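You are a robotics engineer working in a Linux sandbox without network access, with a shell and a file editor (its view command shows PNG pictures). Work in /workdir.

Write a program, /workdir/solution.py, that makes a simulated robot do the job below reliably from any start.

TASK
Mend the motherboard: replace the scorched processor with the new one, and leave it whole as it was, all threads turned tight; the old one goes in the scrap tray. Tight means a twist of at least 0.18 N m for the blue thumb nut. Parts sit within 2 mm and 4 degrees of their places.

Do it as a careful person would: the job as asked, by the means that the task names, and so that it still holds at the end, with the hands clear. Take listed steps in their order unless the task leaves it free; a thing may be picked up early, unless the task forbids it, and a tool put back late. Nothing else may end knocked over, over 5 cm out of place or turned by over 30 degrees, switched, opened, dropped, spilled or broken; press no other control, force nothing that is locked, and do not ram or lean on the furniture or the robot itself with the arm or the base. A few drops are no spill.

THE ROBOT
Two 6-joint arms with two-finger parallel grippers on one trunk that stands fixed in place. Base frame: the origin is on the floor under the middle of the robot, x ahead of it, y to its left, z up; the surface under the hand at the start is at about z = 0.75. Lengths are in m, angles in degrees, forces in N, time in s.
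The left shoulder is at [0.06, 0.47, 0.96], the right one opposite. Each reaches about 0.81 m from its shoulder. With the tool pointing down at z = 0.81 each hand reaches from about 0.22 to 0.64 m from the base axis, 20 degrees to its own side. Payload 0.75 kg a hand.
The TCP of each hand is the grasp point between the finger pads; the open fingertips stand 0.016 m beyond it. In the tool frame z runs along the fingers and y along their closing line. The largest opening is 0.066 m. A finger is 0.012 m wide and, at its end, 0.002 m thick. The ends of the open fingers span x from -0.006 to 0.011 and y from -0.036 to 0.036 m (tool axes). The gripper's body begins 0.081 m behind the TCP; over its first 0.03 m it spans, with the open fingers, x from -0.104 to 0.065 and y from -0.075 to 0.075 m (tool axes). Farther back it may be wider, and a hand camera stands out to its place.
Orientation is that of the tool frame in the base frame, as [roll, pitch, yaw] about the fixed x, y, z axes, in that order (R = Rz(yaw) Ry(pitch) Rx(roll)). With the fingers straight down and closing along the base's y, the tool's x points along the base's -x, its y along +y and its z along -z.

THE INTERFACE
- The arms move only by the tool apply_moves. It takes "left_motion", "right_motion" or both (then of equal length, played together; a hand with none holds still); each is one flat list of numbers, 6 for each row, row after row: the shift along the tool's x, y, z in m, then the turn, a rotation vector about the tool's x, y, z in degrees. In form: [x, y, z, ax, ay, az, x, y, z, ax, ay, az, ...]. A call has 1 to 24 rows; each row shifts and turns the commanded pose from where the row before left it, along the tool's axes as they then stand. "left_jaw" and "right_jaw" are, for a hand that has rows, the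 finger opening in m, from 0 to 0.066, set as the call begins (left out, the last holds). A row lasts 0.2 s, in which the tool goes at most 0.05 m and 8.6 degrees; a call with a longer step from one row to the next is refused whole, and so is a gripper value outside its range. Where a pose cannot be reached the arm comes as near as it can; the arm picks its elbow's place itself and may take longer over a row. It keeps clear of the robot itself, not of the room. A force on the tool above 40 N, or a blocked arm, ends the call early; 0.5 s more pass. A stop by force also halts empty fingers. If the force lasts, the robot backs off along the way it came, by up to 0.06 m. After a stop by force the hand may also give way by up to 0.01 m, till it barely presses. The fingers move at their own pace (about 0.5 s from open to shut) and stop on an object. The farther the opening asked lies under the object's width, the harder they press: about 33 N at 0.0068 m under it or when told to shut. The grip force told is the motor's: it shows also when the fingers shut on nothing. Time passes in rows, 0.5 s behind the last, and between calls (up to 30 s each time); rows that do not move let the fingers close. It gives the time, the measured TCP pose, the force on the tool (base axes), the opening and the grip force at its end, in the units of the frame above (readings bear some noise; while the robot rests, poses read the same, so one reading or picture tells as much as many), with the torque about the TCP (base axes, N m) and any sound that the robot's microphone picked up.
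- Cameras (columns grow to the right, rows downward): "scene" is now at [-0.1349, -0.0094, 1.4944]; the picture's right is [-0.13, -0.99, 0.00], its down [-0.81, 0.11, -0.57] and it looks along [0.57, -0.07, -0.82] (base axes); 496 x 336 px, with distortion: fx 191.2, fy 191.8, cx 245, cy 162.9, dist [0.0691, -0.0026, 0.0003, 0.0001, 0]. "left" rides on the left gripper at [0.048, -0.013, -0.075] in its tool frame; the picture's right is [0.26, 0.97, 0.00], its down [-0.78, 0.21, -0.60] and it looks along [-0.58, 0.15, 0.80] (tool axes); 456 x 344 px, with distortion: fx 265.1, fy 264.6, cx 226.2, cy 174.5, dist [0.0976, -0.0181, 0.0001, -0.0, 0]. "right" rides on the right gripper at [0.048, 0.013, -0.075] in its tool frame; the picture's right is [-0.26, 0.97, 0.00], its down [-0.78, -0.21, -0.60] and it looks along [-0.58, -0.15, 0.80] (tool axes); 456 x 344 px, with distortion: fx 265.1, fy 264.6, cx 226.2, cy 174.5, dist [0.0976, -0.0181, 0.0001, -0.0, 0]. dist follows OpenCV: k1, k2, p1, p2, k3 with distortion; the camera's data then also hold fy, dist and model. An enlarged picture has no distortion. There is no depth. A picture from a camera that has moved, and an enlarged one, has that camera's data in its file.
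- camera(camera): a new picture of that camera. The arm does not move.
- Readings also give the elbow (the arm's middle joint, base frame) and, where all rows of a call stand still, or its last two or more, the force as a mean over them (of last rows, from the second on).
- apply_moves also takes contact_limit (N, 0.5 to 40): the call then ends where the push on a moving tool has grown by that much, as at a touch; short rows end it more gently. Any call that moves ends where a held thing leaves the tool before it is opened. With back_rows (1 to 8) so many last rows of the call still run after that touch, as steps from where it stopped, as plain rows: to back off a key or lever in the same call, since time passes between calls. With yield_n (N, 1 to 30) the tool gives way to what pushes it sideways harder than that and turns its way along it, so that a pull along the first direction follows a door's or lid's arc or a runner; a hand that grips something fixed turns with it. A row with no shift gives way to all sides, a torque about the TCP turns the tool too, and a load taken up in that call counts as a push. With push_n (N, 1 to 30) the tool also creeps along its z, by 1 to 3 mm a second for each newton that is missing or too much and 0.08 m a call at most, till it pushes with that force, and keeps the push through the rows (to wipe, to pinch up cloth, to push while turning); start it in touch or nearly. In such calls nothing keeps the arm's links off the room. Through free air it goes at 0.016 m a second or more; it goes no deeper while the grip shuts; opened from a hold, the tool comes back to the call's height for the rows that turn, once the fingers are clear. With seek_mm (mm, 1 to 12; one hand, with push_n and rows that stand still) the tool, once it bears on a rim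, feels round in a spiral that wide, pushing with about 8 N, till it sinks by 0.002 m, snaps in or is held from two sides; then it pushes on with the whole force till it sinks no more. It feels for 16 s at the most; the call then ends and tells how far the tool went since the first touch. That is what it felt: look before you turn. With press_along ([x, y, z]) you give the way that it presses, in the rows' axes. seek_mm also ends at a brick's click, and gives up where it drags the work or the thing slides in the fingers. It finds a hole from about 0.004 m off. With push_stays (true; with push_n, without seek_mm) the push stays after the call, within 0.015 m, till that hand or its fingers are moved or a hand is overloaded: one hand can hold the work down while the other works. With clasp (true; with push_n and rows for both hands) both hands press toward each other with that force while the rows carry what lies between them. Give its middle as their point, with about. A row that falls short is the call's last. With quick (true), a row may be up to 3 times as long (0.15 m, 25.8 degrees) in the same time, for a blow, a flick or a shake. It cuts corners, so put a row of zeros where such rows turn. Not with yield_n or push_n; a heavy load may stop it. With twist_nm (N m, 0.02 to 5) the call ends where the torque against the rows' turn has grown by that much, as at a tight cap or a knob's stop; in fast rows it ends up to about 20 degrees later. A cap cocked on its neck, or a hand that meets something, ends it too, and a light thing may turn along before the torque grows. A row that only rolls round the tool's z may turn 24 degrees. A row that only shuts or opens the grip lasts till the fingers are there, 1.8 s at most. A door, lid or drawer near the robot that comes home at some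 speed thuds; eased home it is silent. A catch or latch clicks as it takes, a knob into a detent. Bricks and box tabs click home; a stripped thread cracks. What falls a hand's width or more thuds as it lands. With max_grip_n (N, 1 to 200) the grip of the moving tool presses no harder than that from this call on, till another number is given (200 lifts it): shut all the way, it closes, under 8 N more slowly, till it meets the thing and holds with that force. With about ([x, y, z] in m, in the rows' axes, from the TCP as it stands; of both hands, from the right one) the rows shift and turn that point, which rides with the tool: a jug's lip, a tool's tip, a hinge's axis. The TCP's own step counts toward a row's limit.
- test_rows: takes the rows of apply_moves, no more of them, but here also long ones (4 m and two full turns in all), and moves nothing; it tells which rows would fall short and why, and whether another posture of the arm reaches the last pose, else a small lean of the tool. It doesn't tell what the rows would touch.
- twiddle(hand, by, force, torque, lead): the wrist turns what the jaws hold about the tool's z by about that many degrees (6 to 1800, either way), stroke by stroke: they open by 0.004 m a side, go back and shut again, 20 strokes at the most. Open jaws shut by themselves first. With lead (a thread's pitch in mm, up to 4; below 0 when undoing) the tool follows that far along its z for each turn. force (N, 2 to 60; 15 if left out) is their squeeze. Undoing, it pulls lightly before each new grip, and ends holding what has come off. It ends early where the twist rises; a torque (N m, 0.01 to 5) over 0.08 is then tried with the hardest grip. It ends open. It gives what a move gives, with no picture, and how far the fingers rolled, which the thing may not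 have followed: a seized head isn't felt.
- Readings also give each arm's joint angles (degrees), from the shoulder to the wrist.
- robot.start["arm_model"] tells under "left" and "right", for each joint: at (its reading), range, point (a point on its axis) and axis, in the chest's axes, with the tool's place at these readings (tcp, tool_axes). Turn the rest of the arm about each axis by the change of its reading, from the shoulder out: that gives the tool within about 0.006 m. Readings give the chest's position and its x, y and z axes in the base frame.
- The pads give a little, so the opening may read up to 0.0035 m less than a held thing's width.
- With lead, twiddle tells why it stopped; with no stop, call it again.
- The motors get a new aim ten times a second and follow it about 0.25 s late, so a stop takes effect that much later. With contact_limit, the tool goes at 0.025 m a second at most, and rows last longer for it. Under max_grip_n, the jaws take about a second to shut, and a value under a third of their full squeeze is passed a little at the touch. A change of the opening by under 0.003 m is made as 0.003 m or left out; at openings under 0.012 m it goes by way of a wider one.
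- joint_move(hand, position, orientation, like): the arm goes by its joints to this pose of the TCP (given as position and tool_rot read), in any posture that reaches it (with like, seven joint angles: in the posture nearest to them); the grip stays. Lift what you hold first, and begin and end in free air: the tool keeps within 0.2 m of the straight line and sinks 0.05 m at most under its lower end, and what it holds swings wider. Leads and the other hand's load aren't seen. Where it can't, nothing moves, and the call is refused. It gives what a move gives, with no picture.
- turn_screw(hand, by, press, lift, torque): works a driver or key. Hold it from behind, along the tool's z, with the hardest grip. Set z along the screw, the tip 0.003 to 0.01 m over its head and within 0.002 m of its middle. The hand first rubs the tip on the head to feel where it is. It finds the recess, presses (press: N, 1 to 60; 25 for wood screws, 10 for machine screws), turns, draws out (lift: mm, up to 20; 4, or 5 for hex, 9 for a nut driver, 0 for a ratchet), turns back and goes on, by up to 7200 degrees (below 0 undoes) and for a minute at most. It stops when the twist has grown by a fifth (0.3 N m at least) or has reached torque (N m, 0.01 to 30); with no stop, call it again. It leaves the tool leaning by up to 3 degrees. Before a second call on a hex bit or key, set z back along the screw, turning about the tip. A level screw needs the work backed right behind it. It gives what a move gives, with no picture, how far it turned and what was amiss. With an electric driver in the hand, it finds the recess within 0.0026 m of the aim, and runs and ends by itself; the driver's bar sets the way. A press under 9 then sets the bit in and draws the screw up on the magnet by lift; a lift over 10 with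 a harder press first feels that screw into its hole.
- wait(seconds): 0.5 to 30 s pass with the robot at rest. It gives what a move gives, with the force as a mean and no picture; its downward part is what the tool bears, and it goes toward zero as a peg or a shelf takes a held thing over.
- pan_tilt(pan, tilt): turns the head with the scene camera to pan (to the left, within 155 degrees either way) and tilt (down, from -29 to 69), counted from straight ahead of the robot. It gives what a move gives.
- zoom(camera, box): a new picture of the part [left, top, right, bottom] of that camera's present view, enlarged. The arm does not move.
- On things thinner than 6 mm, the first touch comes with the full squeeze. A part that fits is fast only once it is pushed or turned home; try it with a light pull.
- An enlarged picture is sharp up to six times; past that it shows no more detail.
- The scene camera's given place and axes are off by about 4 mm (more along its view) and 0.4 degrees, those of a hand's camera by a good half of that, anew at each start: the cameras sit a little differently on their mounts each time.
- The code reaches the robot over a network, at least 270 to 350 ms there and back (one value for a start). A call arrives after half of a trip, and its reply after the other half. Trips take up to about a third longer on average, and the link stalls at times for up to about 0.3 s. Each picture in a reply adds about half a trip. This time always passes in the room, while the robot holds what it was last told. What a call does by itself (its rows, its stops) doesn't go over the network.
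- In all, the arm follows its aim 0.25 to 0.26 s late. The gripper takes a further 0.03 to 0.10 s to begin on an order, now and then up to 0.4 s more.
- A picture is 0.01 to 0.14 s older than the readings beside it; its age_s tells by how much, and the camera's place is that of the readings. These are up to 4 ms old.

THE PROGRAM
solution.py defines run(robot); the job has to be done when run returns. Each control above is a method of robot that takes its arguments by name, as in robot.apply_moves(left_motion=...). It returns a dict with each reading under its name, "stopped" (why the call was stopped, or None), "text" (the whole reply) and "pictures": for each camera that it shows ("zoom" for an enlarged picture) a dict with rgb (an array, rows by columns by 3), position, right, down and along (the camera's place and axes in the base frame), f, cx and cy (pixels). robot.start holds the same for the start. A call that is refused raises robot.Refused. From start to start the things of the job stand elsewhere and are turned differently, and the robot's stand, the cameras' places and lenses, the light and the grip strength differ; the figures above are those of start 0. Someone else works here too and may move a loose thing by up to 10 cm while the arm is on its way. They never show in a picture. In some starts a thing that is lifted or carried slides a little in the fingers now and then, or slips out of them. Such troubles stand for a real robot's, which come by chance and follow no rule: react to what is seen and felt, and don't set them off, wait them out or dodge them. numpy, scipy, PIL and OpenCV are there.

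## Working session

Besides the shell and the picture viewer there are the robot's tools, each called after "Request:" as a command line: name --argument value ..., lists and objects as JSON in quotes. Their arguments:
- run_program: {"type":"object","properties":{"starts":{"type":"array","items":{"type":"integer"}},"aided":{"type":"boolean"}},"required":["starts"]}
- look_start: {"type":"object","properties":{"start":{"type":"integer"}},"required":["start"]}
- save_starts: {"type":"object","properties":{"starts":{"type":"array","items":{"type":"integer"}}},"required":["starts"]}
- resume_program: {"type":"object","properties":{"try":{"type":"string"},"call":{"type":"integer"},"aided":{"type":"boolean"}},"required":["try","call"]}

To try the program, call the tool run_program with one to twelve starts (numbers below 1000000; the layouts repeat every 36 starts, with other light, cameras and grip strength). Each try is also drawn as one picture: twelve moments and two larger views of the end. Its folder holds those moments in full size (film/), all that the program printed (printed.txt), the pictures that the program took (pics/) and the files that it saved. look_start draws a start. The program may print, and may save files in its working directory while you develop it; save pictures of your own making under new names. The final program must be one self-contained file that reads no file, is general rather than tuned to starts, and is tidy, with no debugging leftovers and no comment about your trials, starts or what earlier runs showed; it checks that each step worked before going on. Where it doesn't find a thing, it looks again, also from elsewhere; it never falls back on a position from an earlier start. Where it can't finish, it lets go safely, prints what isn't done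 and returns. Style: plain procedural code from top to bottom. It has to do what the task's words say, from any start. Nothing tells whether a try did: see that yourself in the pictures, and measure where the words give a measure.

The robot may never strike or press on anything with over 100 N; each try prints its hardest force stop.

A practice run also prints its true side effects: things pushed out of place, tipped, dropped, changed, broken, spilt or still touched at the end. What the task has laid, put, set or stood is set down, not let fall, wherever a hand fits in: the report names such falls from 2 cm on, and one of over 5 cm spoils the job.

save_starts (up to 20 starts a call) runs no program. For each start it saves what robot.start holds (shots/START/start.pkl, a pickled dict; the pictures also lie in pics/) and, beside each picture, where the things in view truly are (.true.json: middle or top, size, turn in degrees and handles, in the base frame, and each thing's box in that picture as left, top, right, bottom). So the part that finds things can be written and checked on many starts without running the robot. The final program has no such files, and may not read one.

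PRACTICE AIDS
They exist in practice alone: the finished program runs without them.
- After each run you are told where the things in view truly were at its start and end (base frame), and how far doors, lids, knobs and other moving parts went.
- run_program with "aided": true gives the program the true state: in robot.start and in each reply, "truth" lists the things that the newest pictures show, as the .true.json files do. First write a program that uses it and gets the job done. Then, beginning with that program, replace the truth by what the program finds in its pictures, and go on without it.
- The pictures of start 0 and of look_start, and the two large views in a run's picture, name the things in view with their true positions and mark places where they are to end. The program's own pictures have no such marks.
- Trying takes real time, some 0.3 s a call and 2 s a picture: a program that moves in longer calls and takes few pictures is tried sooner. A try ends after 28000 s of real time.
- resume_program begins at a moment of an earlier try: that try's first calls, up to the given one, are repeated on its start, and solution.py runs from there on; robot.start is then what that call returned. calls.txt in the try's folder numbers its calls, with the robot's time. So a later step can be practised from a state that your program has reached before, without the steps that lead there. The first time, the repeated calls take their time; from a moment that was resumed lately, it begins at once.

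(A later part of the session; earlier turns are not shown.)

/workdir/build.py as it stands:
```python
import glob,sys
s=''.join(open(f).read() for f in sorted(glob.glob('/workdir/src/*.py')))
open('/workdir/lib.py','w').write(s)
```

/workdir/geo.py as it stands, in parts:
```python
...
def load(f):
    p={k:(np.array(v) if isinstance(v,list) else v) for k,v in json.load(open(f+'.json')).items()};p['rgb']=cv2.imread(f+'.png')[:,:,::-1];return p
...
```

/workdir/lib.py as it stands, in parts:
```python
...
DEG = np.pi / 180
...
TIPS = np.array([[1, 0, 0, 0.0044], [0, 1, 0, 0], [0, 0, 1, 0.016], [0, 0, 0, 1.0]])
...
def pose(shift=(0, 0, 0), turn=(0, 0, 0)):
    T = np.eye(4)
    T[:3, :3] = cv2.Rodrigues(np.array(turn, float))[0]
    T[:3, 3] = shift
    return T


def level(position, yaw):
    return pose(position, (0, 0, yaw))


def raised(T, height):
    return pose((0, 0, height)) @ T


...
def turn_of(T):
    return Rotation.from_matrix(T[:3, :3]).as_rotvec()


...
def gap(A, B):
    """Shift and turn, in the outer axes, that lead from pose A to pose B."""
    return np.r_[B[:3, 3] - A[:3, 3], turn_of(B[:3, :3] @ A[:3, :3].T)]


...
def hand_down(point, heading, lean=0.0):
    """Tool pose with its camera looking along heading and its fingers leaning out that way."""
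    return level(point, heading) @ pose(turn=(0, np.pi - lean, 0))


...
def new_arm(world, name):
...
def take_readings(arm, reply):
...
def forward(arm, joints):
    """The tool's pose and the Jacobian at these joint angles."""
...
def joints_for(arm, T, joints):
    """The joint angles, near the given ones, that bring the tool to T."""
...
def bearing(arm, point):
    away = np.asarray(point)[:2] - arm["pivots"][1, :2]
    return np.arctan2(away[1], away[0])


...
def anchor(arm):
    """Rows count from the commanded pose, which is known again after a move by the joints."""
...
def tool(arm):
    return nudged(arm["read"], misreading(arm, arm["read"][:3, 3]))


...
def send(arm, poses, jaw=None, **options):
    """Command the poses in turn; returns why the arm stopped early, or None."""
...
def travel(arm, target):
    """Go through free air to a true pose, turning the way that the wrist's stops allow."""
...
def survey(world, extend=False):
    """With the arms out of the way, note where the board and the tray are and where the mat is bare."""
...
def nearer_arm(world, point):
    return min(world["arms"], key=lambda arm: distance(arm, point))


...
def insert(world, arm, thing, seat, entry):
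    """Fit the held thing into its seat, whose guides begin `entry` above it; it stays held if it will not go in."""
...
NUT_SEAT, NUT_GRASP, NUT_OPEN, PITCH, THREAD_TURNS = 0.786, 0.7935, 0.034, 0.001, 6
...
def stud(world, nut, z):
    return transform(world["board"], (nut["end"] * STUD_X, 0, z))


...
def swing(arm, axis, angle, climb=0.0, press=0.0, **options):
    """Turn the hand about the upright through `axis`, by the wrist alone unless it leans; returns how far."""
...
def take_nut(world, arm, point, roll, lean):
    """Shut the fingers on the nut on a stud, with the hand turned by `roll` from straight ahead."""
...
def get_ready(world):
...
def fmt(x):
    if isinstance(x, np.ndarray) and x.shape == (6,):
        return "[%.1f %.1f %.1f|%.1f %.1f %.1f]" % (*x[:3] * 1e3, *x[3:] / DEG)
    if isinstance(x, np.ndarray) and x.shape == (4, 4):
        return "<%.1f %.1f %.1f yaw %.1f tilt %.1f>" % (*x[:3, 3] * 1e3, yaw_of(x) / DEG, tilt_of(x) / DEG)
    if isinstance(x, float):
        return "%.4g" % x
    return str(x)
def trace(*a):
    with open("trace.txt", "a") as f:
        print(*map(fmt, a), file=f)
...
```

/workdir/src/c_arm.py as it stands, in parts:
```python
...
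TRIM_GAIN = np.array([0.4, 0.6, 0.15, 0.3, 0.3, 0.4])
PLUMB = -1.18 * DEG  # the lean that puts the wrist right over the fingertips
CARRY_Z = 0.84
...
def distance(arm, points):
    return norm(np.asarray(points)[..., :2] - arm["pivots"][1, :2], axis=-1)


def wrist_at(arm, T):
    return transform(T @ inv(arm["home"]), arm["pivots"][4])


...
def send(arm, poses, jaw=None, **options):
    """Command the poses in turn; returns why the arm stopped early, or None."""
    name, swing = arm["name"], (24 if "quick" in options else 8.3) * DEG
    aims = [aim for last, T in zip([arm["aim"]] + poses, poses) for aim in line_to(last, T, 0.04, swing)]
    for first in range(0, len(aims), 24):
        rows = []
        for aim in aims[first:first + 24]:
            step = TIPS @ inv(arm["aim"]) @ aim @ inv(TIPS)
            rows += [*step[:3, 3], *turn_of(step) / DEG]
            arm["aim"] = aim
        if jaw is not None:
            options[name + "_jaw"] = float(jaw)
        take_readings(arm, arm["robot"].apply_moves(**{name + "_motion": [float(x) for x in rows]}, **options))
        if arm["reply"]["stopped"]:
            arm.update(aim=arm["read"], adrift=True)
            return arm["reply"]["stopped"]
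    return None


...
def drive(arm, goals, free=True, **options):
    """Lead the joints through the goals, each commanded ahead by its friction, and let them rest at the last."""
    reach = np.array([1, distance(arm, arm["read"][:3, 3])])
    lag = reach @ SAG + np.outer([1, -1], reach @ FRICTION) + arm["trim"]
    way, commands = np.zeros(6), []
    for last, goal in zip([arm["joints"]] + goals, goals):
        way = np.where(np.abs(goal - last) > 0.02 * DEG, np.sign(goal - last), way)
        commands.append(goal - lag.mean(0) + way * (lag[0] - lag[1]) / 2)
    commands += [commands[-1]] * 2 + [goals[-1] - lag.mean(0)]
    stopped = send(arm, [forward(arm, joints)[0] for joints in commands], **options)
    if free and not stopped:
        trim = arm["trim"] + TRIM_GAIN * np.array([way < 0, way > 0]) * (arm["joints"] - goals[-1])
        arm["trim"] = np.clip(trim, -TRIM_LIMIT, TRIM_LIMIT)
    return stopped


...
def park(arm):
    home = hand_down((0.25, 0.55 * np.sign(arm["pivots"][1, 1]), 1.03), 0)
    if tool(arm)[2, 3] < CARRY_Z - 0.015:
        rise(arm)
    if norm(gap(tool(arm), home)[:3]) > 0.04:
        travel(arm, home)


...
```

```bash
cd /workdir && awk '/UNSCREW/{n++} n==2' runs/029_start21/trace.txt | grep -v view | sed -E 's/ +/ /g; s/\] \[[^]]*\] 0.02.*/]/; s/; the commanded.*//' | cut -c1-130 | sed -n '1,8p;40,85p'
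cat > solution.py <<'E'
import sys;sys.path.insert(0,'/workdir')
from lib import *
def run(robot):
    world = dict(robot=robot); world["arms"] = [new_arm(world, n) for n in ("left", "right")]
    L,R=world["arms"]
    travel(R,hand_down((0.35,-0.3,0.9),0.5)); anchor(R)
    def show(tag):
        take_readings(R,robot.wait(seconds=0.5)); trace(tag,gap(R["aim"],R["read"]))
    def rows(r,**o): 
        robot.apply_moves(right_motion=[float(x) for x in np.ravel(r)],**o)
    show("start")
    for o in ({},dict(quick=True)):
        for k in range(3):
            rows([[0,0,0,0,0,1.044]]*20+[[0,0,0,0,0,-6.96]]*3,**o)
        show("roll small %s"%o); anchor(R)
        for k in range(3):
            rows([[0,0.00104,0,0,0,0]]*20+[[0,-0.0104,0,0,0,0]]*2,**o)
        show("shift small %s"%o); anchor(R)
        for k in range(3):
            rows([[0,0,0,0,0,20]]*6+[[0,0,0,0,0,0]]*3,**o); rows([[0,0,0,0,0,-8]]*15+[[0,0,0,0,0,0]]*3,**o)
        show("roll big %s"%o); anchor(R)
    for k in range(3):
        rows([[0,0,0,0,0,20]]*6+[[0,0,0,0,0,0]]*3,quick=True,twist_nm=0.5); rows([[0,0,0,0,0,-8]]*15+[[0,0,0,0,0,0]]*3)
    show("twist"); anchor(R); show("anchored")
    A=R["aim"]
    for k in range(4):
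        for a in (2,-2): swing(R,tool(R)[:3,3],a)
        send(R,[A]*3); show("swings")
E
```

```text
UNSCREW left 22 60 0.6297
look 103 [-2.0 -1.3 -4.1|0.1 0.5 2.3]
steer [-0.3 1.5 -0.6|-0.3 0.0 -0.1] [-1.11 1.1 0.39] 368.5
steer [-1.6 0.4 -6.4|-0.7 0.4 -0.1] [ 0.82 -0.01 -0.59] 370.1
steer [0.1 0.3 5.7|-0.2 0.1 -0.2] [-0.51 1.53 -0.03] 371.6
look 163 [-0.3 -0.1 -0.7|0.1 0.3 0.0]
steer [-0.5 1.3 -2.9|0.1 0.5 0.0] [-0.84 0.51 0.42] 374.3
steer [-0.5 -0.1 -1.1|-0.4 0.4 -0.2] [ 0.43 -0.03 -0.79] 375.9
steer [1.0 -0.9 -0.3|-0.3 -0.1 -0.2] [ 0.19 -1.4 -1.57] 470.2
 shut t 471.6 [ 65.48 -0.49 795.75] aim-read [ 1.64 6.62 19.35] roll -75 F [-10.4, 9.2, 0.2]
 turns 2.34 t 476.2 [ 64.46 -3.3 790.75] aim-read [ 4.42 8.3 23.95] roll 70 F [2.9, -4.1, 0.3]
look 95 [0.9 -0.1 0.4|0.0 -0.0 0.1]
steer [0.2 0.6 -2.5|-0.2 0.2 -0.2] [-0.59 -0.23 -0.65] 489.4
steer [-1.1 0.4 -1.6|-0.5 0.6 -0.3] [ 0.42 0.67 -0.86] 491.1
steer [-0.1 -0.1 -0.0|-0.6 0.4 -0.3] [ 0.16 0.02 -1.05] 492.7
look 156 [-0.6 -0.1 -0.5|0.0 0.0 -0.0]
steer [-0.1 -0.8 2.3|-0.3 -0.1 -0.2] [ 0.69 0.19 -0.86] 495.4
steer [-0.1 -0.3 -0.5|-0.2 -0.1 -0.1] [ 0.38 -0.28 -0.59] 497
 shut t 498.4 [ 65.79 -0.11 795.38] aim-read [ 1.54 5.59 17.4 ] roll -75 F [7.8, -4.9, 0.1]
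 turns 2.67 t 503 [ 64.45 -2.59 790.68] aim-read [ 4.34 7.52 22.79] roll 69 F [-9.7, 13.4, -0.9]
look 152 [-0.0 0.1 0.2|0.1 0.0 -0.0]
steer [0.3 -0.1 2.3|-0.0 -0.0 -0.1] [-0.16 0.32 -0.42] 510.8
steer [-0.5 0.1 -2.6|0.1 0.5 -0.1] [ 0.31 -0.17 -0.42] 512.6
steer [-0.9 0.5 -2.6|0.2 0.6 -0.2] [ 0.14 0.37 -0.71] 514.2
 shut t 515.5 [ 66.38 0.2 797.6 ] aim-read [ 0.79 4.92 14.57] roll -75 F [1.5, -1.1, 0.7]
 turns 3.01 t 520.2 [ 64.05 -2.26 792.7 ] aim-read [ 3.56 6.8 20.73] roll 69 F [2.1, -3.4, 0.2]
look 147 [-0.2 0.1 -0.1|0.0 -0.0 -0.1]
steer [0.9 -0.1 -0.5|-0.1 0.2 0.1] [-0.44 -0.91 0.24] 527.7
 shut t 529.1 [ 66.1 -0.5 795.79] aim-read [ 1.09 5.46 15.91] roll -75 F [-13.8, 11.2, 0.1]
 turns 3.34 t 533.7 [ 64.2 -2.73 790.69] aim-read [ 3.98 7.25 20.04] roll 69 F [-11.3, 16.9, -0.7]
look 93 [-0.2 0.0 -0.4|0.0 -0.1 0.2]
steer [1.5 -1.6 -0.0|-0.2 0.1 0.0] [ 0.5 -2.22 -0.96] 541
steer [-0.8 -0.2 2.0|0.3 0.8 -0.2] [ 0.56 1.02 -0.56] 542.5
steer [1.2 -1.2 1.3|-0.1 0.4 0.0] [ 0.3 -1.31 -0.58] 544.1
 shut t 545.5 [ 65.14 -0.72 793.62] aim-read [ 1.69 4.86 15.45] roll -76 F [-6.2, 4.6, 0.1]
 turns 3.68 t 550.1 [ 64.78 -3.43 788.71] aim-read [ 3.96 6.86 18.27] roll 70 F [8.1, -12.8, 1.9]
look 74 [-0.3 -0.0 -0.0|0.0 -0.0 -0.0]
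steer [2.4 -1.2 5.3|-0.5 -0.4 0.0] [-0.61 -1.12 -0.31] 557.5
steer [1.1 -1.2 2.5|-0.4 -0.3 0.0] [ 0.32 -1.02 -0.35] 559.1
steer [0.5 -0.7 -2.0|0.0 0.3 -0.3] [ 0.43 -1.33 -1.95] 560.7
 shut t 562.1 [ 65.59 -1.05 797.69] aim-read [ 1.35 5.73 13.21] roll -75 F [-12.4, 11.0, 0.4]
 turns 4.01 t 566.7 [ 65.02 -3.97 792.47] aim-read [ 3.28 7.57 17.38] roll 69 F [-15.5, 23.9, 0.6]
look 118 [0.7 -0.2 0.4|0.0 0.0 -0.0]
steer [1.4 -1.3 2.8|-0.3 -0.1 -0.1] [ 0.26 -1.19 -0.94] 574.2
steer [2.2 -2.4 6.3|-0.4 -0.1 0.3] [ 0.57 -1.54 0.44] 575.8
steer [2.9 -2.4 3.0|-0.6 -0.5 -0.0] [ 0.27 -2.98 -1.36] 577.4
 shut t 578.8 [ 64.16 -1.28 793.02] aim-read [ 2.61 5.08 15.68] roll -75 F [20.1, -17.4, 0.3]
 turns 4.35 t 583.4 [ 65.81 -4.77 788.01] aim-read [ 3.66 7.19 17.04] roll 70 F [11.7, -17.7, 3.6]
look 283 [1.9 -3.6 4.9|-1.6 -1.5 -0.6]
steer [-1.3 1.1 -1.8|0.4 0.7 0.2] [-0.17 1.2 1.29] 589.8
steer [-1.3 1.2 -1.8|0.4 0.7 0.2] [-0.26 1.27 1.34] 591.4
steer [-1.5 1.3 -1.7|0.5 0.7 -0.1] [-0.16 1.49 0.23] 593
 shut t 594.2 [ 66.58 1.77 797.94] aim-read [-0. 1.33 8.57] roll -74 F [13.8, -12.5, 1.7]
 turns 4.68 t 598.8 [ 67.9 -2.32 792.84] aim-read [-2.87 4.87 14.92] roll 69 F [11.2, -16.6, 0.7]
```

Request:
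run_program --starts '[1]' --aided true

```text
start 1: the program ran to its end; ended at 197 s after 65 calls; force stops 0; side effects: none; picture: runs/032_start1/film.png
truly, at the start (base frame, m): returned motherboard middle [0.428, -0.093, 0.772], turned -79.0 degrees; new processor middle [0.479, 0.147, 0.762], turned 70.0 degrees; heat sink middle [0.433, -0.092, 0.797], turned -79.0 degrees; blue thumb nut middle [0.42, -0.027, 0.794], turned -79.0 degrees; blue thumb nut middle [0.445, -0.157, 0.794], turned -79.0 degrees; scrap tray top [0.494, -0.322, 0.754], turned -71.0 degrees; processor holder middle [0.425, 0.15, 0.76], turned -87.0 degrees; scrap tray middle [0.494, -0.322, 0.761], turned -71.0 degrees; processor change leaflet middle [0.699, -0.069, 0.883], turned -91.0 degrees
truly, at the end (base frame, m): returned motherboard middle [0.428, -0.093, 0.772], turned -79.0 degrees; new processor middle [0.479, 0.147, 0.762], turned 70.0 degrees; heat sink middle [0.433, -0.092, 0.797], turned -79.0 degrees; blue thumb nut middle [0.42, -0.027, 0.794], turned -79.0 degrees; blue thumb nut middle [0.445, -0.157, 0.794], turned -79.0 degrees; scrap tray top [0.494, -0.322, 0.754], turned -71.0 degrees; scrap tray middle [0.494, -0.322, 0.761], turned -71.0 degrees; processor holder middle [0.425, 0.15, 0.76], turned -87.0 degrees; processor change leaflet middle [0.699, -0.069, 0.883], turned -91.0 degrees
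```

```bash
cd /workdir && cat runs/032_start1/trace.txt | cut -c1-150
```

```text
start [-1.7 -1.0 -4.7|-0.3 0.5 -0.0]
roll small {} [-2.8 -0.7 -4.5|-0.4 0.9 0.3]
shift small {} [-1.5 -2.0 -6.2|-0.3 1.0 0.2]
roll big {} [-2.7 -1.7 -6.8|-0.7 1.0 -0.4]
roll small {'quick': True} [-2.8 -1.2 -7.2|-0.6 1.1 0.1]
shift small {'quick': True} [-1.4 -3.2 -7.7|-0.6 1.1 0.1]
roll big {'quick': True} [-2.6 -1.2 -7.3|-0.6 1.1 -0.1]
twist [-2.7 -0.7 -7.2|-0.5 1.2 -0.2]
anchored [-3.6 -1.5 -10.5|-0.7 1.5 -0.2]
swings [-1.9 -2.2 -10.2|-0.9 1.4 -0.1]
swings [-0.7 -0.4 -8.9|-1.0 1.4 -0.1]
swings [0.2 2.0 -8.2|-0.7 1.3 -0.0]
swings [-1.9 0.1 -4.6|-0.3 0.6 0.2]
```

```bash
cd /workdir && cat > t20.py <<'E'
from lib import *
import glob,sys
def data(run):
    w=pickle.load(open('runs/%s/s1.pkl'%run,'rb')); D={a['name']:(a,[]) for a in w['arms']}
    for f in sorted(glob.glob('runs/%s/views/*.pkl'%run)):
        v=pickle.load(open(f,'rb'))
        if v.get('fixed'): D[v['name']][1].append((v['joints'],v['read'],v['cam']@inv(v['mount']),v['opening'],int(f[-7:-4])))
    return D
def cross(v): return np.array([[0,-v[2],v[1]],[v[2],0,-v[0]],[-v[1],v[0],0]])
def feats(a,q,read,kind):
    T,J=forward(a,q); R=read[:3,:3]; Z=np.zeros((3,3)); F=[]
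    if 'j' in kind: F.append(J*3*DEG)
    if 't' in kind: F.append(np.block([[R*0.003,Z],[Z,R*3*DEG]]))
    if 'b' in kind: F.append(np.block([[np.eye(3)*0.01,-cross(read[:3,3]-[0.43,0,0.77])*1*DEG],[Z,np.eye(3)*1*DEG]]))
    if 'g' in kind:
        F.append(J[:,1:3]*J[2,1:3]/0.5*3*DEG); F.append(J[:,3:5]*J[2,3:5]/0.2*3*DEG)
    if 'p' in kind:
        S=level((0,0,0),bearing(a,read[:3,3]))[:3,:3]; F.append(np.block([[np.eye(3)*0.01,Z],[Z,S*3*DEG]]))
    return np.hstack(F)
if __name__=='__main__':
  W=np.array([1e3]*3+[1/DEG*3]*3)*2
  for run in ('028_start33','029_start1','029_start15','029_start6','029_start3'):
    for n,(a,D) in data(run).items():
        if len(D)<15: continue
        y=np.array([gap(d[1],d[2]) for d in D]); out=[]
        for kind in ('p','jb','jtb','jtbg'):
            F=np.array([feats(a,d[0],d[1],kind) for d in D]); A=(F*W[:,None]).reshape(-1,F.shape[2]); b=(y*W).ravel()
            x=np.linalg.solve(A.T@A+np.eye(A.shape[1]),A.T@b); r=y-F@x
            out.append(kind+fmt(r.std(0)))
        print(run,n,len(D),*out); print('     mean',fmt(y.mean(0)),'j',(x[:6]*3).round(1),'t',(x[6:12]*3).round(1),'b',(x[12:18]*[10,10,10,1,1,1]).round(1),'g',(x[18:]*3).round(1))
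E
python3 t20.py
```

```text
028_start33 left 73 p[0.8 1.2 0.4|0.1 0.2 0.1] jb[0.5 0.7 0.4|0.2 0.2 0.1] jtb[0.5 0.7 0.4|0.2 0.2 0.1] jtbg[0.5 0.6 0.3|0.2 0.1 0.1]
     mean [10.4 -2.3 0.5|-0.7 -0.6 2.2] j [-0.4 -1.3  0.6  0.  -0.1  1. ] t [-0.2 -0.2 -4.9 -0.1  0.  -1. ] b [  2.5   0.3 -13.8   0.3   0.5  -0.1] g [-0.7  2.8  0.5 -1.6]
029_start1 left 18 p[0.4 0.5 0.9|0.1 0.1 0.1] jb[0.3 0.5 0.8|0.1 0.1 0.1] jtb[0.3 0.4 0.6|0.1 0.0 0.1] jtbg[0.3 0.3 0.4|0.2 0.1 0.1]
     mean [3.3 -3.0 -0.0|0.6 -0.3 0.1] j [ 0.1 -1.1  0.7 -0.4  0.9 -0.1] t [-0.8  3.  -1.  -0.  -0.  -0.2] b [-0.8 -2.  -7.7  0.5  0.1  0.2] g [-0.7  2.4 -0.4 -1. ]
029_start1 right 36 p[0.8 0.3 0.5|0.2 0.3 0.2] jb[0.9 0.5 0.3|0.1 0.4 0.1] jtb[0.5 0.5 0.3|0.1 0.2 0.1] jtbg[0.4 0.4 0.2|0.1 0.2 0.1]
     mean [5.6 -5.1 -0.5|-1.6 -0.6 1.9] j [ 0.4  0.9 -0.2 -1.6  1.  -0.2] t [-0.1  0.7  1.8  0.1 -0.3 -0.1] b [ 1.9 -5.1 -0.1 -0.3  0.3  0.5] g [ 0.3  1.8 -1.2 -0.6]
029_start15 left 58 p[0.8 1.2 0.5|0.3 0.3 0.1] jb[0.4 0.5 0.7|0.3 0.3 0.1] jtb[0.4 0.3 0.7|0.2 0.2 0.1] jtbg[0.4 0.3 0.5|0.2 0.2 0.1]
     mean [5.3 -8.7 0.3|-1.5 -1.4 -3.4] j [ 0.3 -1.2  1.6 -0.  -2.2 -1.6] t [-0.5 -0.3  0.4 -0.3 -0.1  1.3] b [ 2.2 -1.2 -1.3  0.2  0.  -0.1] g [-0.8  2.4 -2.4 -0.5]
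029_start15 right 31 p[0.5 0.6 0.4|0.2 0.1 0.2] jb[0.4 0.5 0.4|0.2 0.1 0.1] jtb[0.3 0.3 0.4|0.2 0.1 0.1] jtbg[0.2 0.3 0.2|0.2 0.1 0.1]
     mean [5.3 -5.3 0.6|1.1 0.9 -0.1] j [-0.9 -2.5  2.1  1.7  0.7 -0.4] t [-0.7  0.2  0.9  0.   0.  -0.7] b [ 3.3 -2.6 -4.6  0.1 -0.3  0.3] g [-1.7  4.   0.2 -1.1]
029_start6 right 124 p[0.8 1.6 0.9|0.3 0.2 0.3] jb[0.6 1.0 0.9|0.2 0.2 0.2] jtb[0.6 0.8 0.9|0.2 0.2 0.2] jtbg[0.6 0.7 0.9|0.2 0.2 0.2]
     mean [-7.6 -3.3 1.4|0.6 -0.5 -0.7] j [ 0.5 -1.2  1.6 -0.  -1.1  0.1] t [-0.3  0.6  0.   0.1 -0.   1.1] b [-6.2 -8.8 -0.6 -0.1  0.1  0.1] g [-0.6  1.6 -0.1 -0. ]
029_start3 left 37 p[0.7 0.8 0.5|0.1 0.1 0.2] jb[0.5 0.6 0.5|0.1 0.1 0.1] jtb[0.3 0.3 0.5|0.1 0.1 0.1] jtbg[0.3 0.3 0.3|0.1 0.1 0.1]
     mean [-1.5 10.2 2.6|-0.6 1.7 0.7] j [-0.7 -2.6  2.   1.5  1.  -0.4] t [-0.7 -0.2  1.9 -0.   0.1  0.1] b [-2.   6.9 -6.4  0.1  0.6 -0.2] g [-1.2  2.9 -0.4 -1.1]
029_start3 right 47 p[0.9 1.2 0.9|0.2 0.2 0.2] jb[0.5 0.6 0.4|0.1 0.3 0.1] jtb[0.3 0.3 0.4|0.1 0.1 0.1] jtbg[0.3 0.3 0.3|0.1 0.1 0.1]
     mean [2.2 -6.9 -2.1|-3.0 2.8 3.1] j [-0.4 -0.7  0.4  0.9  4.2 -1.8] t [-0.6  0.3 -1.5  0.2 -0.2 -1.8] b [ 9.6  4.4 -7.2 -0.5  0.1  0.5] g [-0.3  1.1 -0.7  0.1]
```

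```bash
cd /workdir && sed -i 's/^PLUMB = -1.18/PLUMB = 1.18/' src/c_arm.py && python3 build.py && cat > solution.py <<'E'
import sys;sys.path.insert(0,'/workdir')
from lib import *
def run(robot):
    world = dict(robot=robot); world["arms"] = [new_arm(world, n) for n in ("left", "right")]
    L,R=world["arms"]; park(R)
    def show(tag,A):
        g=[]
        for k in range(2):
            send(L,[A@pose((0,0,-0.02),(0.03,0.03,0.05))]*2+[A]*4); g.append(gap(A,L["read"]))
        trace(tag,*g)
    def sync(A):
        L["aim"]=raised(A,0.01); anchor(L)
    for d,lean,half in ((0.5,PLUMB,2.5),(0.575,PLUMB,2.5),(0.63,22*DEG,1.05)):
        P=np.array([0.06+d*np.cos(-0.8),0.47+d*np.sin(-0.8),0.86]); A=hand_down(P,-0.8,lean)
        travel(L,A); send(L,[A]); show("travelled %g"%d,A); sync(A); show(" sync",A)
        n=7
        path=lambda a,b:[hand_down(P,-0.8+x,lean) for x in np.linspace(a,b,15)]
        for o in ({},dict(quick=True)) if d>0.55 else (dict(quick=True),):
            send(L,path(0,-half),**o)
            for k in range(3):
                send(L,path(-half,half),**o); send(L,path(half,-half),**o)
            send(L,path(-half,0),**o)
            show(" swings %s"%o,A); sync(A); show(" sync",A)
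E
```

```text
(no output)
```

Request:
run_program --starts '[21]' --aided true

```text
start 21: the program ran to its end; ended at 309 s after 103 calls; force stops 0; side effects: none; picture: runs/033_start21/film.png
truly, at the start (base frame, m): returned motherboard middle [0.495, 0.064, 0.772], turned -115.0 degrees; new processor middle [0.482, 0.314, 0.771], turned -169.0 degrees; heat sink middle [0.5, 0.062, 0.797], turned -115.0 degrees; blue thumb nut middle [0.528, 0.122, 0.794], turned -115.0 degrees; blue thumb nut middle [0.471, 0.003, 0.794], turned -115.0 degrees; scrap tray top [0.555, -0.202, 0.754], turned -103.0 degrees; scrap tray middle [0.555, -0.202, 0.761], turned -103.0 degrees; processor holder middle [0.485, 0.302, 0.76], turned -93.0 degrees
truly, at the end (base frame, m): returned motherboard middle [0.495, 0.064, 0.772], turned -115.0 degrees; new processor middle [0.482, 0.314, 0.771], turned -169.0 degrees; heat sink middle [0.5, 0.062, 0.797], turned -115.0 degrees; blue thumb nut middle [0.528, 0.122, 0.794], turned -115.0 degrees; blue thumb nut middle [0.471, 0.003, 0.794], turned -115.0 degrees; scrap tray top [0.555, -0.202, 0.754], turned -103.0 degrees; scrap tray middle [0.555, -0.202, 0.761], turned -103.0 degrees; processor change leaflet middle [0.756, 0.122, 0.883], turned -95.0 degrees; processor holder middle [0.485, 0.302, 0.76], turned -93.0 degrees
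```

```bash
cd /workdir && cat runs/033_start21/trace.txt | cut -c1-150
```

```text
travelled 0.5 [1.8 1.0 -3.6|0.5 0.6 -0.1] [0.4 0.6 -5.4|0.5 0.8 -0.3]
 sync [-1.0 2.6 -8.8|0.6 0.9 -0.2] [0.0 1.3 -5.3|0.8 0.8 -0.2]
 swings {'quick': True} [-2.7 4.6 -12.0|0.9 1.1 -0.3] [-2.2 6.4 -12.8|0.9 1.2 -0.3]
 sync [-0.8 1.5 -5.9|0.7 0.7 -0.2] [-1.2 4.0 -8.0|0.7 1.1 -0.3]
travelled 0.575 [-2.5 4.6 -20.2|1.6 1.9 -0.3] [-2.5 3.9 -21.8|1.7 1.9 0.0]
 sync [-5.4 3.5 -24.0|1.9 1.9 0.0] [-5.4 4.4 -23.1|1.7 1.9 -0.1]
 swings {} [-1.7 2.5 -21.5|1.9 1.9 -0.2] [-0.0 1.7 -24.1|1.6 2.2 -0.2]
 sync [-3.8 4.7 -24.2|1.7 2.2 -0.2] [-4.0 4.5 -24.4|1.6 1.9 -0.2]
 swings {'quick': True} [-3.5 4.5 -24.4|1.5 1.7 -0.2] [-4.0 4.1 -23.9|1.8 2.0 -0.3]
 sync [-4.6 3.9 -25.1|2.0 1.9 0.0] [-4.2 2.4 -24.2|1.9 2.0 -0.1]
travelled 0.63 [-2.6 3.7 -13.4|1.0 1.1 0.1] [-2.0 3.9 -12.8|0.9 1.0 0.0]
 sync [-1.7 2.8 -9.3|0.7 1.1 0.1] [-3.3 1.6 -7.9|0.9 1.1 0.1]
 swings {} [-0.6 1.2 -11.1|0.7 1.1 -0.2] [-1.6 2.6 -11.6|0.9 1.2 -0.1]
 sync [-2.5 1.2 -10.2|0.7 1.0 -0.2] [-2.3 -0.1 -8.5|0.7 0.7 -0.3]
 swings {'quick': True} [-3.0 2.4 -11.9|0.9 1.1 -0.1] [-3.5 3.1 -12.7|0.9 1.2 -0.2]
 sync [-0.9 1.6 -7.1|0.8 0.6 -0.2] [-1.0 1.8 -6.9|0.9 0.8 0.0]
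```

```bash
cd /workdir && cat > solution.py <<'E'
import sys;sys.path.insert(0,'/workdir')
from lib import *
def run(robot):
    world = dict(robot=robot); world["arms"] = [new_arm(world, n) for n in ("left", "right")]
    L,R=world["arms"]; park(R)
    def show(tag,A):
        g=[];q=joints_for(L,A,L["joints"])
        for s in (1,-1):
            send(L,[forward(L,q+s*k*DEG)[0] for k in (2,3,3,3,2,1,0,0,0)]); g.append((L["joints"]-q)/DEG)
        trace(tag,"mean",*((g[0]+g[1])/2).round(2),"fric",*((g[0]-g[1])/2).round(2))
    def sync(A):
        L["aim"]=raised(A,0.01); anchor(L)
    for d,lean,half in ((0.5,PLUMB,2.5),(0.63,22*DEG,1.05)):
        P=np.array([0.06+d*np.cos(-0.8),0.47+d*np.sin(-0.8),0.9]); A=hand_down(P,-0.8,lean)
        travel(L,A); send(L,[A]); show("travelled %g"%d,A); sync(A); show(" sync",A); show(" again",A)
        path=lambda a,b:[hand_down(P-[0,0,0.05],-0.8+x,lean) for x in np.linspace(a,b,15)]
        for o in ({},dict(quick=True)):
            send(L,path(0,-half),**o)
            for k in range(3):
                send(L,path(-half,half),**o); send(L,path(half,-half),**o)
            send(L,path(-half,0)+[A]*3,**o)
            show(" swings %s"%o,A); show(" again",A); sync(A); show(" sync",A)
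E
```

```text
(no output)
```

Request:
run_program --starts '[21,1]' --aided true

```text
start 21: the program ran to its end; ended at 314 s after 95 calls; force stops 0; side effects: none; picture: runs/034_start21/film.png
truly, at the start (base frame, m): returned motherboard middle [0.495, 0.064, 0.772], turned -115.0 degrees; new processor middle [0.482, 0.314, 0.771], turned -169.0 degrees; heat sink middle [0.5, 0.062, 0.797], turned -115.0 degrees; blue thumb nut middle [0.528, 0.122, 0.794], turned -115.0 degrees; blue thumb nut middle [0.471, 0.003, 0.794], turned -115.0 degrees; scrap tray top [0.555, -0.202, 0.754], turned -103.0 degrees; scrap tray middle [0.555, -0.202, 0.761], turned -103.0 degrees; processor holder middle [0.485, 0.302, 0.76], turned -93.0 degrees
truly, at the end (base frame, m): returned motherboard middle [0.495, 0.064, 0.772], turned -115.0 degrees; new processor middle [0.482, 0.314, 0.771], turned -169.0 degrees; heat sink middle [0.5, 0.062, 0.797], turned -115.0 degrees; blue thumb nut middle [0.528, 0.122, 0.794], turned -115.0 degrees; blue thumb nut middle [0.471, 0.003, 0.794], turned -115.0 degrees; scrap tray top [0.555, -0.202, 0.754], turned -103.0 degrees; scrap tray middle [0.555, -0.202, 0.761], turned -103.0 degrees; processor change leaflet middle [0.756, 0.122, 0.883], turned -95.0 degrees; processor holder middle [0.485, 0.302, 0.76], turned -93.0 degrees

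start 1: the program ran to its end; ended at 317 s after 95 calls; force stops 0; side effects: none; picture: runs/034_start1/film.png
truly, at the start (base frame, m): returned motherboard middle [0.428, -0.093, 0.772], turned -79.0 degrees; new processor middle [0.479, 0.147, 0.762], turned 70.0 degrees; heat sink middle [0.433, -0.092, 0.797], turned -79.0 degrees; blue thumb nut middle [0.42, -0.027, 0.794], turned -79.0 degrees; blue thumb nut middle [0.445, -0.157, 0.794], turned -79.0 degrees; scrap tray top [0.494, -0.322, 0.754], turned -71.0 degrees; processor holder middle [0.425, 0.15, 0.76], turned -87.0 degrees; scrap tray middle [0.494, -0.322, 0.761], turned -71.0 degrees; processor change leaflet middle [0.699, -0.069, 0.883], turned -91.0 degrees
truly, at the end (base frame, m): returned motherboard middle [0.428, -0.093, 0.772], turned -79.0 degrees; new processor middle [0.479, 0.147, 0.762], turned 70.0 degrees; heat sink middle [0.433, -0.092, 0.797], turned -79.0 degrees; blue thumb nut middle [0.42, -0.027, 0.794], turned -79.0 degrees; blue thumb nut middle [0.445, -0.157, 0.794], turned -79.0 degrees; scrap tray top [0.494, -0.322, 0.754], turned -71.0 degrees; processor holder middle [0.425, 0.15, 0.76], turned -87.0 degrees; processor change leaflet middle [0.699, -0.069, 0.883], turned -91.0 degrees; scrap tray middle [0.494, -0.322, 0.761], turned -71.0 degrees
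```

```bash
cd /workdir && cat runs/034_start*/trace.txt | cut -c1-150
```

```text
travelled 0.5 mean -0.11 1.11 0.54 0.01 -0.14 -0.16 fric 0.04 1.05 0.07 -0.01 0.43 0.1
 sync mean -0.05 1.17 0.58 0.06 -0.06 0.04 fric -0 0.91 0.27 0.15 0.35 0.19
 again mean -0.02 1.14 0.44 0.06 -0.06 -0.23 fric -0.03 0.73 0.4 0.24 0.25 0.05
 swings {} mean 0.15 1.58 -0.29 0.09 0.42 0.04 fric -0.03 0.8 0.45 0.08 0.2 0.02
 again mean 0.07 1.59 -0.18 0.14 0.4 0.03 fric 0.06 0.85 0.33 0.12 0.11 0.19
 sync mean 0.05 1.1 0.51 -0.05 -0.04 0.12 fric 0.04 0.78 0.44 0.07 0.26 0.31
 swings {'quick': True} mean -0.11 1 0.73 0.1 -0.03 -0.13 fric -0.03 0.87 0.21 0.21 0.26 0.05
 again mean -0.07 0.79 1.21 0.12 -0.5 -0.12 fric 0.04 0.9 0.24 0.08 0.38 0.12
 sync mean -0.06 1.11 0.52 0.1 -0.04 -0.13 fric 0.01 0.9 0.36 0.2 0.25 0.05
travelled 0.63 mean -0.11 1.21 0.44 0.16 0.03 -0.31 fric -0.07 0.95 0.1 0.06 0.41 0.15
 sync mean -0.04 1.05 0.96 0.06 -0.27 -0.22 fric -0.08 0.98 0.11 0.23 0.52 0.13
 again mean 0.02 1.02 0.85 0.01 -0.22 -0.03 fric -0.04 0.87 0.3 0.21 0.25 0.15
 swings {} mean 0 1 1.1 0.05 -0.16 -0.07 fric -0.03 0.98 0.36 0.14 0.2 0.2
 again mean -0 1.06 0.99 0.06 -0.12 -0.03 fric -0 0.87 0.34 0.23 0.25 0.24
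 sync mean 0.02 1.24 0.8 -0.06 -0.01 0.02 fric -0.05 1.05 0.16 0.25 0.24 0.11
 swings {'quick': True} mean 0 0.51 1.9 0.04 -0.72 0.04 fric 0.01 0.84 0.43 0.05 0.14 0.11
 again mean 0.03 0.85 1.27 0.02 -0.25 -0.06 fric 0.03 0.92 0.32 0.09 0.31 0.29
 sync mean 0.01 1.31 0.4 0.04 0.18 -0.12 fric 0.05 0.98 0.16 0.05 0.45 0.25
travelled 0.5 mean -0.03 1.23 0.22 -0.05 0.04 -0.06 fric 0.01 0.87 0.21 0.15 0.29 0.09
 sync mean -0.05 1.25 0.35 -0.02 -0.04 0.09 fric -0.12 0.87 0.54 0.18 0.02 0.04
 again mean -0.04 1.1 0.54 0.01 -0.06 0.01 fric -0.11 0.88 0.1 0.2 0.52 -0.04
 swings {} mean -0.05 1.71 -0.27 0.05 0.2 -0.16 fric 0.12 0.76 0.33 0.16 0.27 0.31
 again mean -0.06 1.59 -0.01 0.06 0.2 -0.15 fric 0.25 0.78 0.5 0.16 0.01 0.21
 sync mean -0.03 1.03 0.76 0.01 -0.14 -0 fric 0.27 0.86 0.45 0.19 0.04 0.24
 swings {'quick': True} mean -0.13 0.9 1.28 0.01 -0.51 -0.05 fric 0.02 1.01 0.34 0.31 0.14 -0
 again mean -0.27 1.09 0.36 0.09 0.11 -0.16 fric 0.12 0.72 0.66 0.2 -0.01 0.09
 sync mean 0.14 0.97 0.74 -0.11 -0.19 0.25 fric 0.02 0.9 0.23 0.28 0.19 0.2
travelled 0.63 mean -0.02 0.97 0.99 -0.15 -0.04 -0.06 fric 0.12 1.32 -0.54 0.24 0.59 0.18
 sync mean 0.04 1.11 0.92 0.02 -0.3 -0.03 fric 0.18 1.14 -0.22 0.05 0.63 0.26
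 again mean 0.14 1.42 0.2 -0.2 0.42 0.09 fric 0.03 0.97 0.25 0.1 0.34 0.26
 swings {} mean 0.07 1.22 0.98 -0.1 -0.25 0.1 fric 0.01 0.98 -0.26 0.3 0.57 -0.06
 again mean 0.03 1.37 0.58 0.09 -0.1 0.05 fric 0.11 1.26 -0.66 -0.01 0.66 0.09
 sync mean -0.23 1.33 0.53 0.2 0.19 -0.44 fric 0.06 1.17 -0.19 0.11 0.35 0.12
 swings {'quick': True} mean 0.09 0.53 1.85 -0.14 -0.62 0.19 fric -0.07 0.57 0.99 0.26 -0.4 -0.13
 again mean -0.04 0.99 1.23 0.01 -0.16 -0.2 fric 0.17 0.8 0.61 0.1 0.01 0.37
 sync mean 0.1 1.31 0.71 0.04 -0.07 0.1 fric 0.15 1.05 0.15 0.06 0.25 0.27
```

```bash
cd /workdir && for s in 12 6 15 0 2 3; do echo "== $s"; sed -n '/STEP 6/,$p' runs/029_start$s/trace.txt | grep -E "^(START|twists)|turns|NOTE|started" | sed -E 's/ +/ /g; s/.*NOTE.*row ([0-9]+).*: the (torque|held|force).*/[\2\1]/; s/twists.* ([-0-9.]+)\]/T\1/; s/ (turns|started) ([-0-9.]+) .*, ([-0-9.]+)\] 0.*/\2(\3)/' | tr '\n' ' '; echo; done; cat > bm.py <<'E'
import pickle,glob,sys,numpy as np
from lib import *
for run in sys.argv[1:]:
    last=None;out=[]
    T=[l.split() for l in open('runs/%s/trace.txt'%run) if l.startswith('view')];t=0
    for f,l in zip(sorted(glob.glob('runs/%s/views/*.pkl'%run)),T):
        if l[2]!='None': t=l[2]; continue
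        v=pickle.load(open(f,'rb'))
        if 'board' in v:
            if last is not None and norm(gap(last,v['board'])*[1,1,1,0,0,0.1])>0.0006: g=gap(last,v['board']); out.append('t%s:(%.1f,%.1f,%.1fd)'%(t,g[0]*1e3,g[1]*1e3,g[5]/DEG))
            last=v['board']
    print(run,*out)
E
python3 bm.py 029_start{12,6,21,15,0,1,2,3}
```

```text
== 12
START NUT 150 -300(-0.01) [torque5] 5.86(0.01) T-0.01 5.03(0.03) 4.20(0.07) 3.36(0.03) 2.53(0.08) 1.70(0.09) 0.87(0.09) [held12] 0.23(-0.03) T0.44 START NUT 125 -250(0.0) 5.22(0.02) 4.45(0.04) 3.67(0.08) 2.89(0.05) 2.12(0.0) 1.34(0.1) [torque13] 0.56(-0.21) T0.39 
== 6
START NUT 45 START NUT 45 [force3] -91(0.05) -90(-0.04) 5.75(-0.01) 5.50(0.04) 5.25(-0.05) 5.00(-0.07) 4.75(-0.11) 4.50(-0.1) 4.25(0.14) 4.01(0.07) 3.76(0.13) 3.51(-0.07) 3.26(0.14) 3.01(-0.04) 2.76(0.15) 2.52(0.14) 2.27(0.05) 2.02(0.16) 1.77(0.12) 1.52(0.13) 1.27(-0.07) 1.02(-0.08) 0.77(0.16) [torque11] 0.61(-0.01) T0.06 0.36(-0.02) 0.11(0.18) [torque5] 0.06(-0.04) T0.39 START NUT 150 -300(0.03) 5.17(-0.03) 4.33(0.02) 3.50(0.02) 2.67(0.09) 1.83(0.01) 1.00(0.03) [torque7] 0.76(-0.34) T0.51 
== 15
START NUT 150 -300(0.09) 5.17(0.09) [torque4] 5.11(-0.05) T0.09 4.28(0.06) [torque4] 4.22(-0.03) T0.01 3.39(0.13) 2.56(0.08) 1.73(0.07) 0.89(0.09) [torque7] 0.78(-0.12) T0.39 START NUT 150 -300(0.12) [torque16] 5.72(-0.05) T0.08 4.88(0.08) 4.05(-0.02) 3.22(0.01) 2.38(0.06) 1.55(-0.01) [torque11] 0.82(-0.16) T0.38 
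== 0
START NUT 130 -260(0.08) 5.39(0.02) 4.78(0.04) 4.17(0.01) 3.56(-0.04) 2.95(0.01) 2.34(0.02) 1.72(0.06) 1.11(0.08) [torque4] 0.55(-0.18) T0.48 START NUT 150 -300(-0.01) 5.17(-0.01) [torque4] 5.02(0.0) T0.11 4.19(0.02) 3.36(0.03) 2.52(-0.02) 1.69(0.06) 0.86(0.1) [held11] 0.30(-0.03) T0.46 
== 2
START NUT 150 -300(-0.01) 5.17(0.06) 4.33(0.1) 3.50(0.03) 2.67(0.11) 1.83(-0.02) 1.00(0.08) [torque5] 0.84(-0.01) T0.17 [torque4] 0.76(-0.28) T0.4 START NUT 70 -139(-0.07) 5.58(-0.03) [torque23] 5.17(-0.03) T0.01 4.75(0.0) 4.34(-0.05) 3.92(-0.02) 3.51(-0.04) 3.09(-0.08) [torque23] 2.68(-0.01) T0.02 2.26(-0.04) 1.84(0.14) 1.43(0.12) 1.01(0.08) 0.60(-0.05) 0.19(0.17) -0.22(0.19) -0.63(0.33) [torque3] -0.69(-0.22) T0.16 
== 3
START NUT 150 -300(0.1) 5.17(0.07) [torque4] 5.11(-0.12) T0.0 4.28(0.1) 3.45(0.1) 2.61(0.08) 1.78(0.09) 0.95(0.07) [torque13] 0.28(-0.28) T0.36 START NUT 150 [torque6] -24(-0.12) 5.17(0.05) 4.33(0.04) 3.50(0.07) [torque4] 3.37(-0.09) T0.03 [torque5] 3.22(0.0) T-0.02 2.39(0.02) 1.56(0.05) 0.72(0.02) [torque4] 0.15(-0.23) T0.35 
029_start12
029_start6 t439.8:(-0.5,-0.7,0.2d)
029_start21 t345:(-1.1,1.4,0.8d)
029_start15
029_start0 t1150:(-0.9,0.9,0.3d)
029_start1
029_start2 t605.9:(-2.5,0.7,-1.0d)
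029_start3
```

```bash
cd /workdir && python3 - <<'E'
def sub(f,a,b,n=1):
    s=open(f).read(); assert s.count(a)>=1,(f,a); open(f,'w').write(s.replace(a,b) if n==0 else s.replace(a,b,n))
sub('src/c_arm.py','''            rows += [*step[:3, 3], *turn_of(step) / DEG]
            arm["aim"] = aim
''','''            shift, turn = step[:3, 3].round(4), (turn_of(step) / DEG).round(2)  # as the robot rounds them
            rows += [*shift, *turn]
            arm["aim"] = arm["aim"] @ inv(TIPS) @ pose(shift, turn * DEG) @ TIPS
''')
sub('src/c_arm.py','reach = np.array([1, distance(arm, arm["read"][:3, 3])])','reach = np.array([1, distance(arm, wrist_at(arm, arm["read"]))])')
E
cat > ed.py <<'E'
def sub(f,a,b,n=1):
    f='/workdir/src/'+f
    s=open(f).read(); assert s.count(a)>=1,(f,a); open(f,'w').write(s.replace(a,b) if n==0 else s.replace(a,b,n))
def fn(f,name,new):
    import re
    f='/workdir/src/'+f
    s=open(f).read(); m=re.search(r'^def %s\(.*?(?=^\n\n|\Z)'%name,s,re.S|re.M); assert m,name
    open(f,'w').write(s[:m.start()]+new.strip('\n')+'\n'+s[m.end():] if new else s[:m.start()]+s[m.end()+2:])
E
python3 build.py; cat > solution.py <<'E'
import sys;sys.path.insert(0,'/workdir')
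from lib import *
def run(robot):
    world = dict(robot=robot); world["arms"] = [new_arm(world, n) for n in ("left", "right")]
    get_ready(world); survey(world)
    nut=world["things"]["near"]; point=stud(world,nut,NUT_GRASP); arm=nearer_arm(world,point); n=arm["name"]
    def go(tag,turns,**o):
        take_nut(world,arm,point,100*DEG,PLUMB); q=arm["joints"][5]
        A=arm["aim"]; way=wrist_at(arm,A)-A[:3,3]; way/=norm(way)
        send(arm,[pose(A[:3,3],-way*a*DEG)@pose(-A[:3,3])@A for a in np.cumsum(turns)],**o)
        trace("TEST",tag,o,"turned %.0f of %.0f"%((arm["joints"][5]-q)/DEG,sum(turns)),arm["reply"][n+"_ft_torque"][2],(arm["reply"]["stopped"] or "")[:60])
    for rep in range(2):
        go("plain",[21]*4+[0]*3,twist_nm=0.15,quick=True)
        go("still",[0]*4+[21]*4+[0]*3,twist_nm=0.15,quick=True)
        go("creep",[0.05]*4+[21]*4+[0]*3,twist_nm=0.15,quick=True)
        go("ramp",[0,0,0,1,2,4,8,14,21,21,21]+[0]*3,twist_nm=0.15,quick=True)
        go("still",[0]*4+[21]*4+[0]*3,twist_nm=0.22,quick=True)
        if rep==0:
            for k in range(3):
                take_nut(world,arm,point,-150*DEG,PLUMB); swing(arm,point,300*DEG)
E
```

```text
(no output)
```

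Request:
run_program --starts '[33,4,10,24]' --aided true

```text
start 33: the program ran to its end; ended at 251 s after 133 calls; force stops 0; side effects: sink nut is still touched; picture: runs/035_start33/film.png
truly, at the start (base frame, m): returned motherboard middle [0.399, 0.124, 0.772], turned -108.0 degrees; new processor middle [0.356, 0.32, 0.759], turned -148.0 degrees; heat sink middle [0.404, 0.122, 0.797], turned -108.0 degrees; blue thumb nut middle [0.425, 0.185, 0.794], turned -108.0 degrees; blue thumb nut middle [0.384, 0.06, 0.794], turned -108.0 degrees; scrap tray top [0.443, -0.138, 0.754], turned -106.0 degrees; scrap tray middle [0.443, -0.138, 0.761], turned -106.0 degrees; processor holder middle [0.399, 0.344, 0.76], turned -92.0 degrees; processor change leaflet middle [0.678, 0.062, 0.883], turned -82.0 degrees
truly, at the end (base frame, m): returned motherboard middle [0.399, 0.124, 0.772], turned -108.0 degrees; new processor middle [0.356, 0.32, 0.759], turned -148.0 degrees; heat sink middle [0.404, 0.123, 0.797], turned -108.0 degrees; blue thumb nut middle [0.424, 0.186, 0.795], turned -45.0 degrees; blue thumb nut middle [0.384, 0.06, 0.794], turned -108.0 degrees; scrap tray top [0.443, -0.138, 0.754], turned -106.0 degrees; processor holder middle [0.399, 0.344, 0.76], turned -92.0 degrees; processor change leaflet middle [0.678, 0.062, 0.883], turned -82.0 degrees; scrap tray middle [0.443, -0.138, 0.761], turned -106.0 degrees; folded yellow t-shirt middle [0.577, -0.426, 0.779], turned -89.0 degrees

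start 4: the program ran to its end; ended at 252 s after 131 calls; force stops 0; side effects: sink nut is still touched; picture: runs/035_start4/film.png
truly, at the start (base frame, m): returned motherboard middle [0.413, 0.104, 0.772], turned -51.0 degrees; new processor middle [0.485, 0.312, 0.757], turned 90.0 degrees; heat sink middle [0.417, 0.107, 0.797], turned -51.0 degrees; blue thumb nut middle [0.375, 0.158, 0.794], turned -51.0 degrees; blue thumb nut middle [0.459, 0.056, 0.794], turned -51.0 degrees; scrap tray top [0.483, -0.155, 0.754], turned -109.0 degrees; scrap tray middle [0.483, -0.155, 0.761], turned -109.0 degrees; processor holder middle [0.411, 0.339, 0.76], turned -76.0 degrees; processor change leaflet middle [0.709, 0.146, 0.883], turned -92.0 degrees
truly, at the end (base frame, m): returned motherboard middle [0.413, 0.104, 0.772], turned -50.0 degrees; new processor middle [0.485, 0.312, 0.757], turned 90.0 degrees; heat sink middle [0.417, 0.107, 0.797], turned -50.0 degrees; blue thumb nut middle [0.375, 0.158, 0.795], turned 34.0 degrees; blue thumb nut middle [0.459, 0.056, 0.794], turned -50.0 degrees; scrap tray top [0.483, -0.155, 0.754], turned -109.0 degrees; processor holder middle [0.411, 0.339, 0.76], turned -76.0 degrees; processor change leaflet middle [0.709, 0.146, 0.883], turned -92.0 degrees; scrap tray middle [0.483, -0.155, 0.761], turned -109.0 degrees

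start 10: the program ran to its end; ended at 251 s after 134 calls; force stops 0; side effects: sink nut is still touched; picture: runs/035_start10/film.png
truly, at the start (base frame, m): returned motherboard middle [0.389, 0.099, 0.772], turned -73.0 degrees; new processor middle [0.551, 0.366, 0.765], turned -55.0 degrees; heat sink middle [0.394, 0.101, 0.797], turned -73.0 degrees; blue thumb nut middle [0.374, 0.164, 0.794], turned -73.0 degrees; blue thumb nut middle [0.413, 0.038, 0.794], turned -73.0 degrees; scrap tray top [0.566, -0.133, 0.754], turned -99.0 degrees; processor holder middle [0.506, 0.337, 0.76], turned -88.0 degrees; scrap tray middle [0.566, -0.133, 0.761], turned -99.0 degrees; processor change leaflet middle [0.776, 0.199, 0.883], turned -80.0 degrees
truly, at the end (base frame, m): returned motherboard middle [0.389, 0.1, 0.772], turned -73.0 degrees; new processor middle [0.551, 0.366, 0.765], turned -55.0 degrees; heat sink middle [0.393, 0.101, 0.797], turned -73.0 degrees; blue thumb nut middle [0.374, 0.164, 0.795], turned 8.0 degrees; blue thumb nut middle [0.413, 0.038, 0.794], turned -73.0 degrees; scrap tray top [0.566, -0.133, 0.754], turned -99.0 degrees; processor holder middle [0.506, 0.337, 0.76], turned -88.0 degrees; scrap tray middle [0.566, -0.133, 0.761], turned -99.0 degrees; processor change leaflet middle [0.776, 0.199, 0.883], turned -80.0 degrees

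start 24: the program ran to its end; ended at 264 s after 136 calls; force stops 0; side effects: sink nut is still touched; picture: runs/035_start24/film.png
truly, at the start (base frame, m): returned motherboard middle [0.42, 0.135, 0.772], turned -69.0 degrees; new processor middle [0.41, 0.312, 0.766], turned -78.0 degrees; heat sink middle [0.425, 0.136, 0.797], turned -69.0 degrees; blue thumb nut middle [0.401, 0.198, 0.794], turned -69.0 degrees; blue thumb nut middle [0.449, 0.075, 0.794], turned -69.0 degrees; scrap tray top [0.471, -0.12, 0.754], turned -129.0 degrees; processor holder middle [0.407, 0.353, 0.76], turned -73.0 degrees; scrap tray middle [0.471, -0.12, 0.761], turned -129.0 degrees; processor change leaflet middle [0.724, 0.085, 0.883], turned -90.0 degrees
truly, at the end (base frame, m): returned motherboard middle [0.42, 0.135, 0.772], turned -69.0 degrees; new processor middle [0.41, 0.312, 0.766], turned -78.0 degrees; heat sink middle [0.425, 0.137, 0.797], turned -69.0 degrees; blue thumb nut middle [0.401, 0.198, 0.795], turned 13.0 degrees; blue thumb nut middle [0.448, 0.075, 0.794], turned -69.0 degrees; scrap tray top [0.471, -0.12, 0.754], turned -129.0 degrees; processor holder middle [0.407, 0.353, 0.76], turned -73.0 degrees; scrap tray middle [0.471, -0.12, 0.761], turned -129.0 degrees; processor change leaflet middle [0.724, 0.085, 0.883], turned -90.0 degrees
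```

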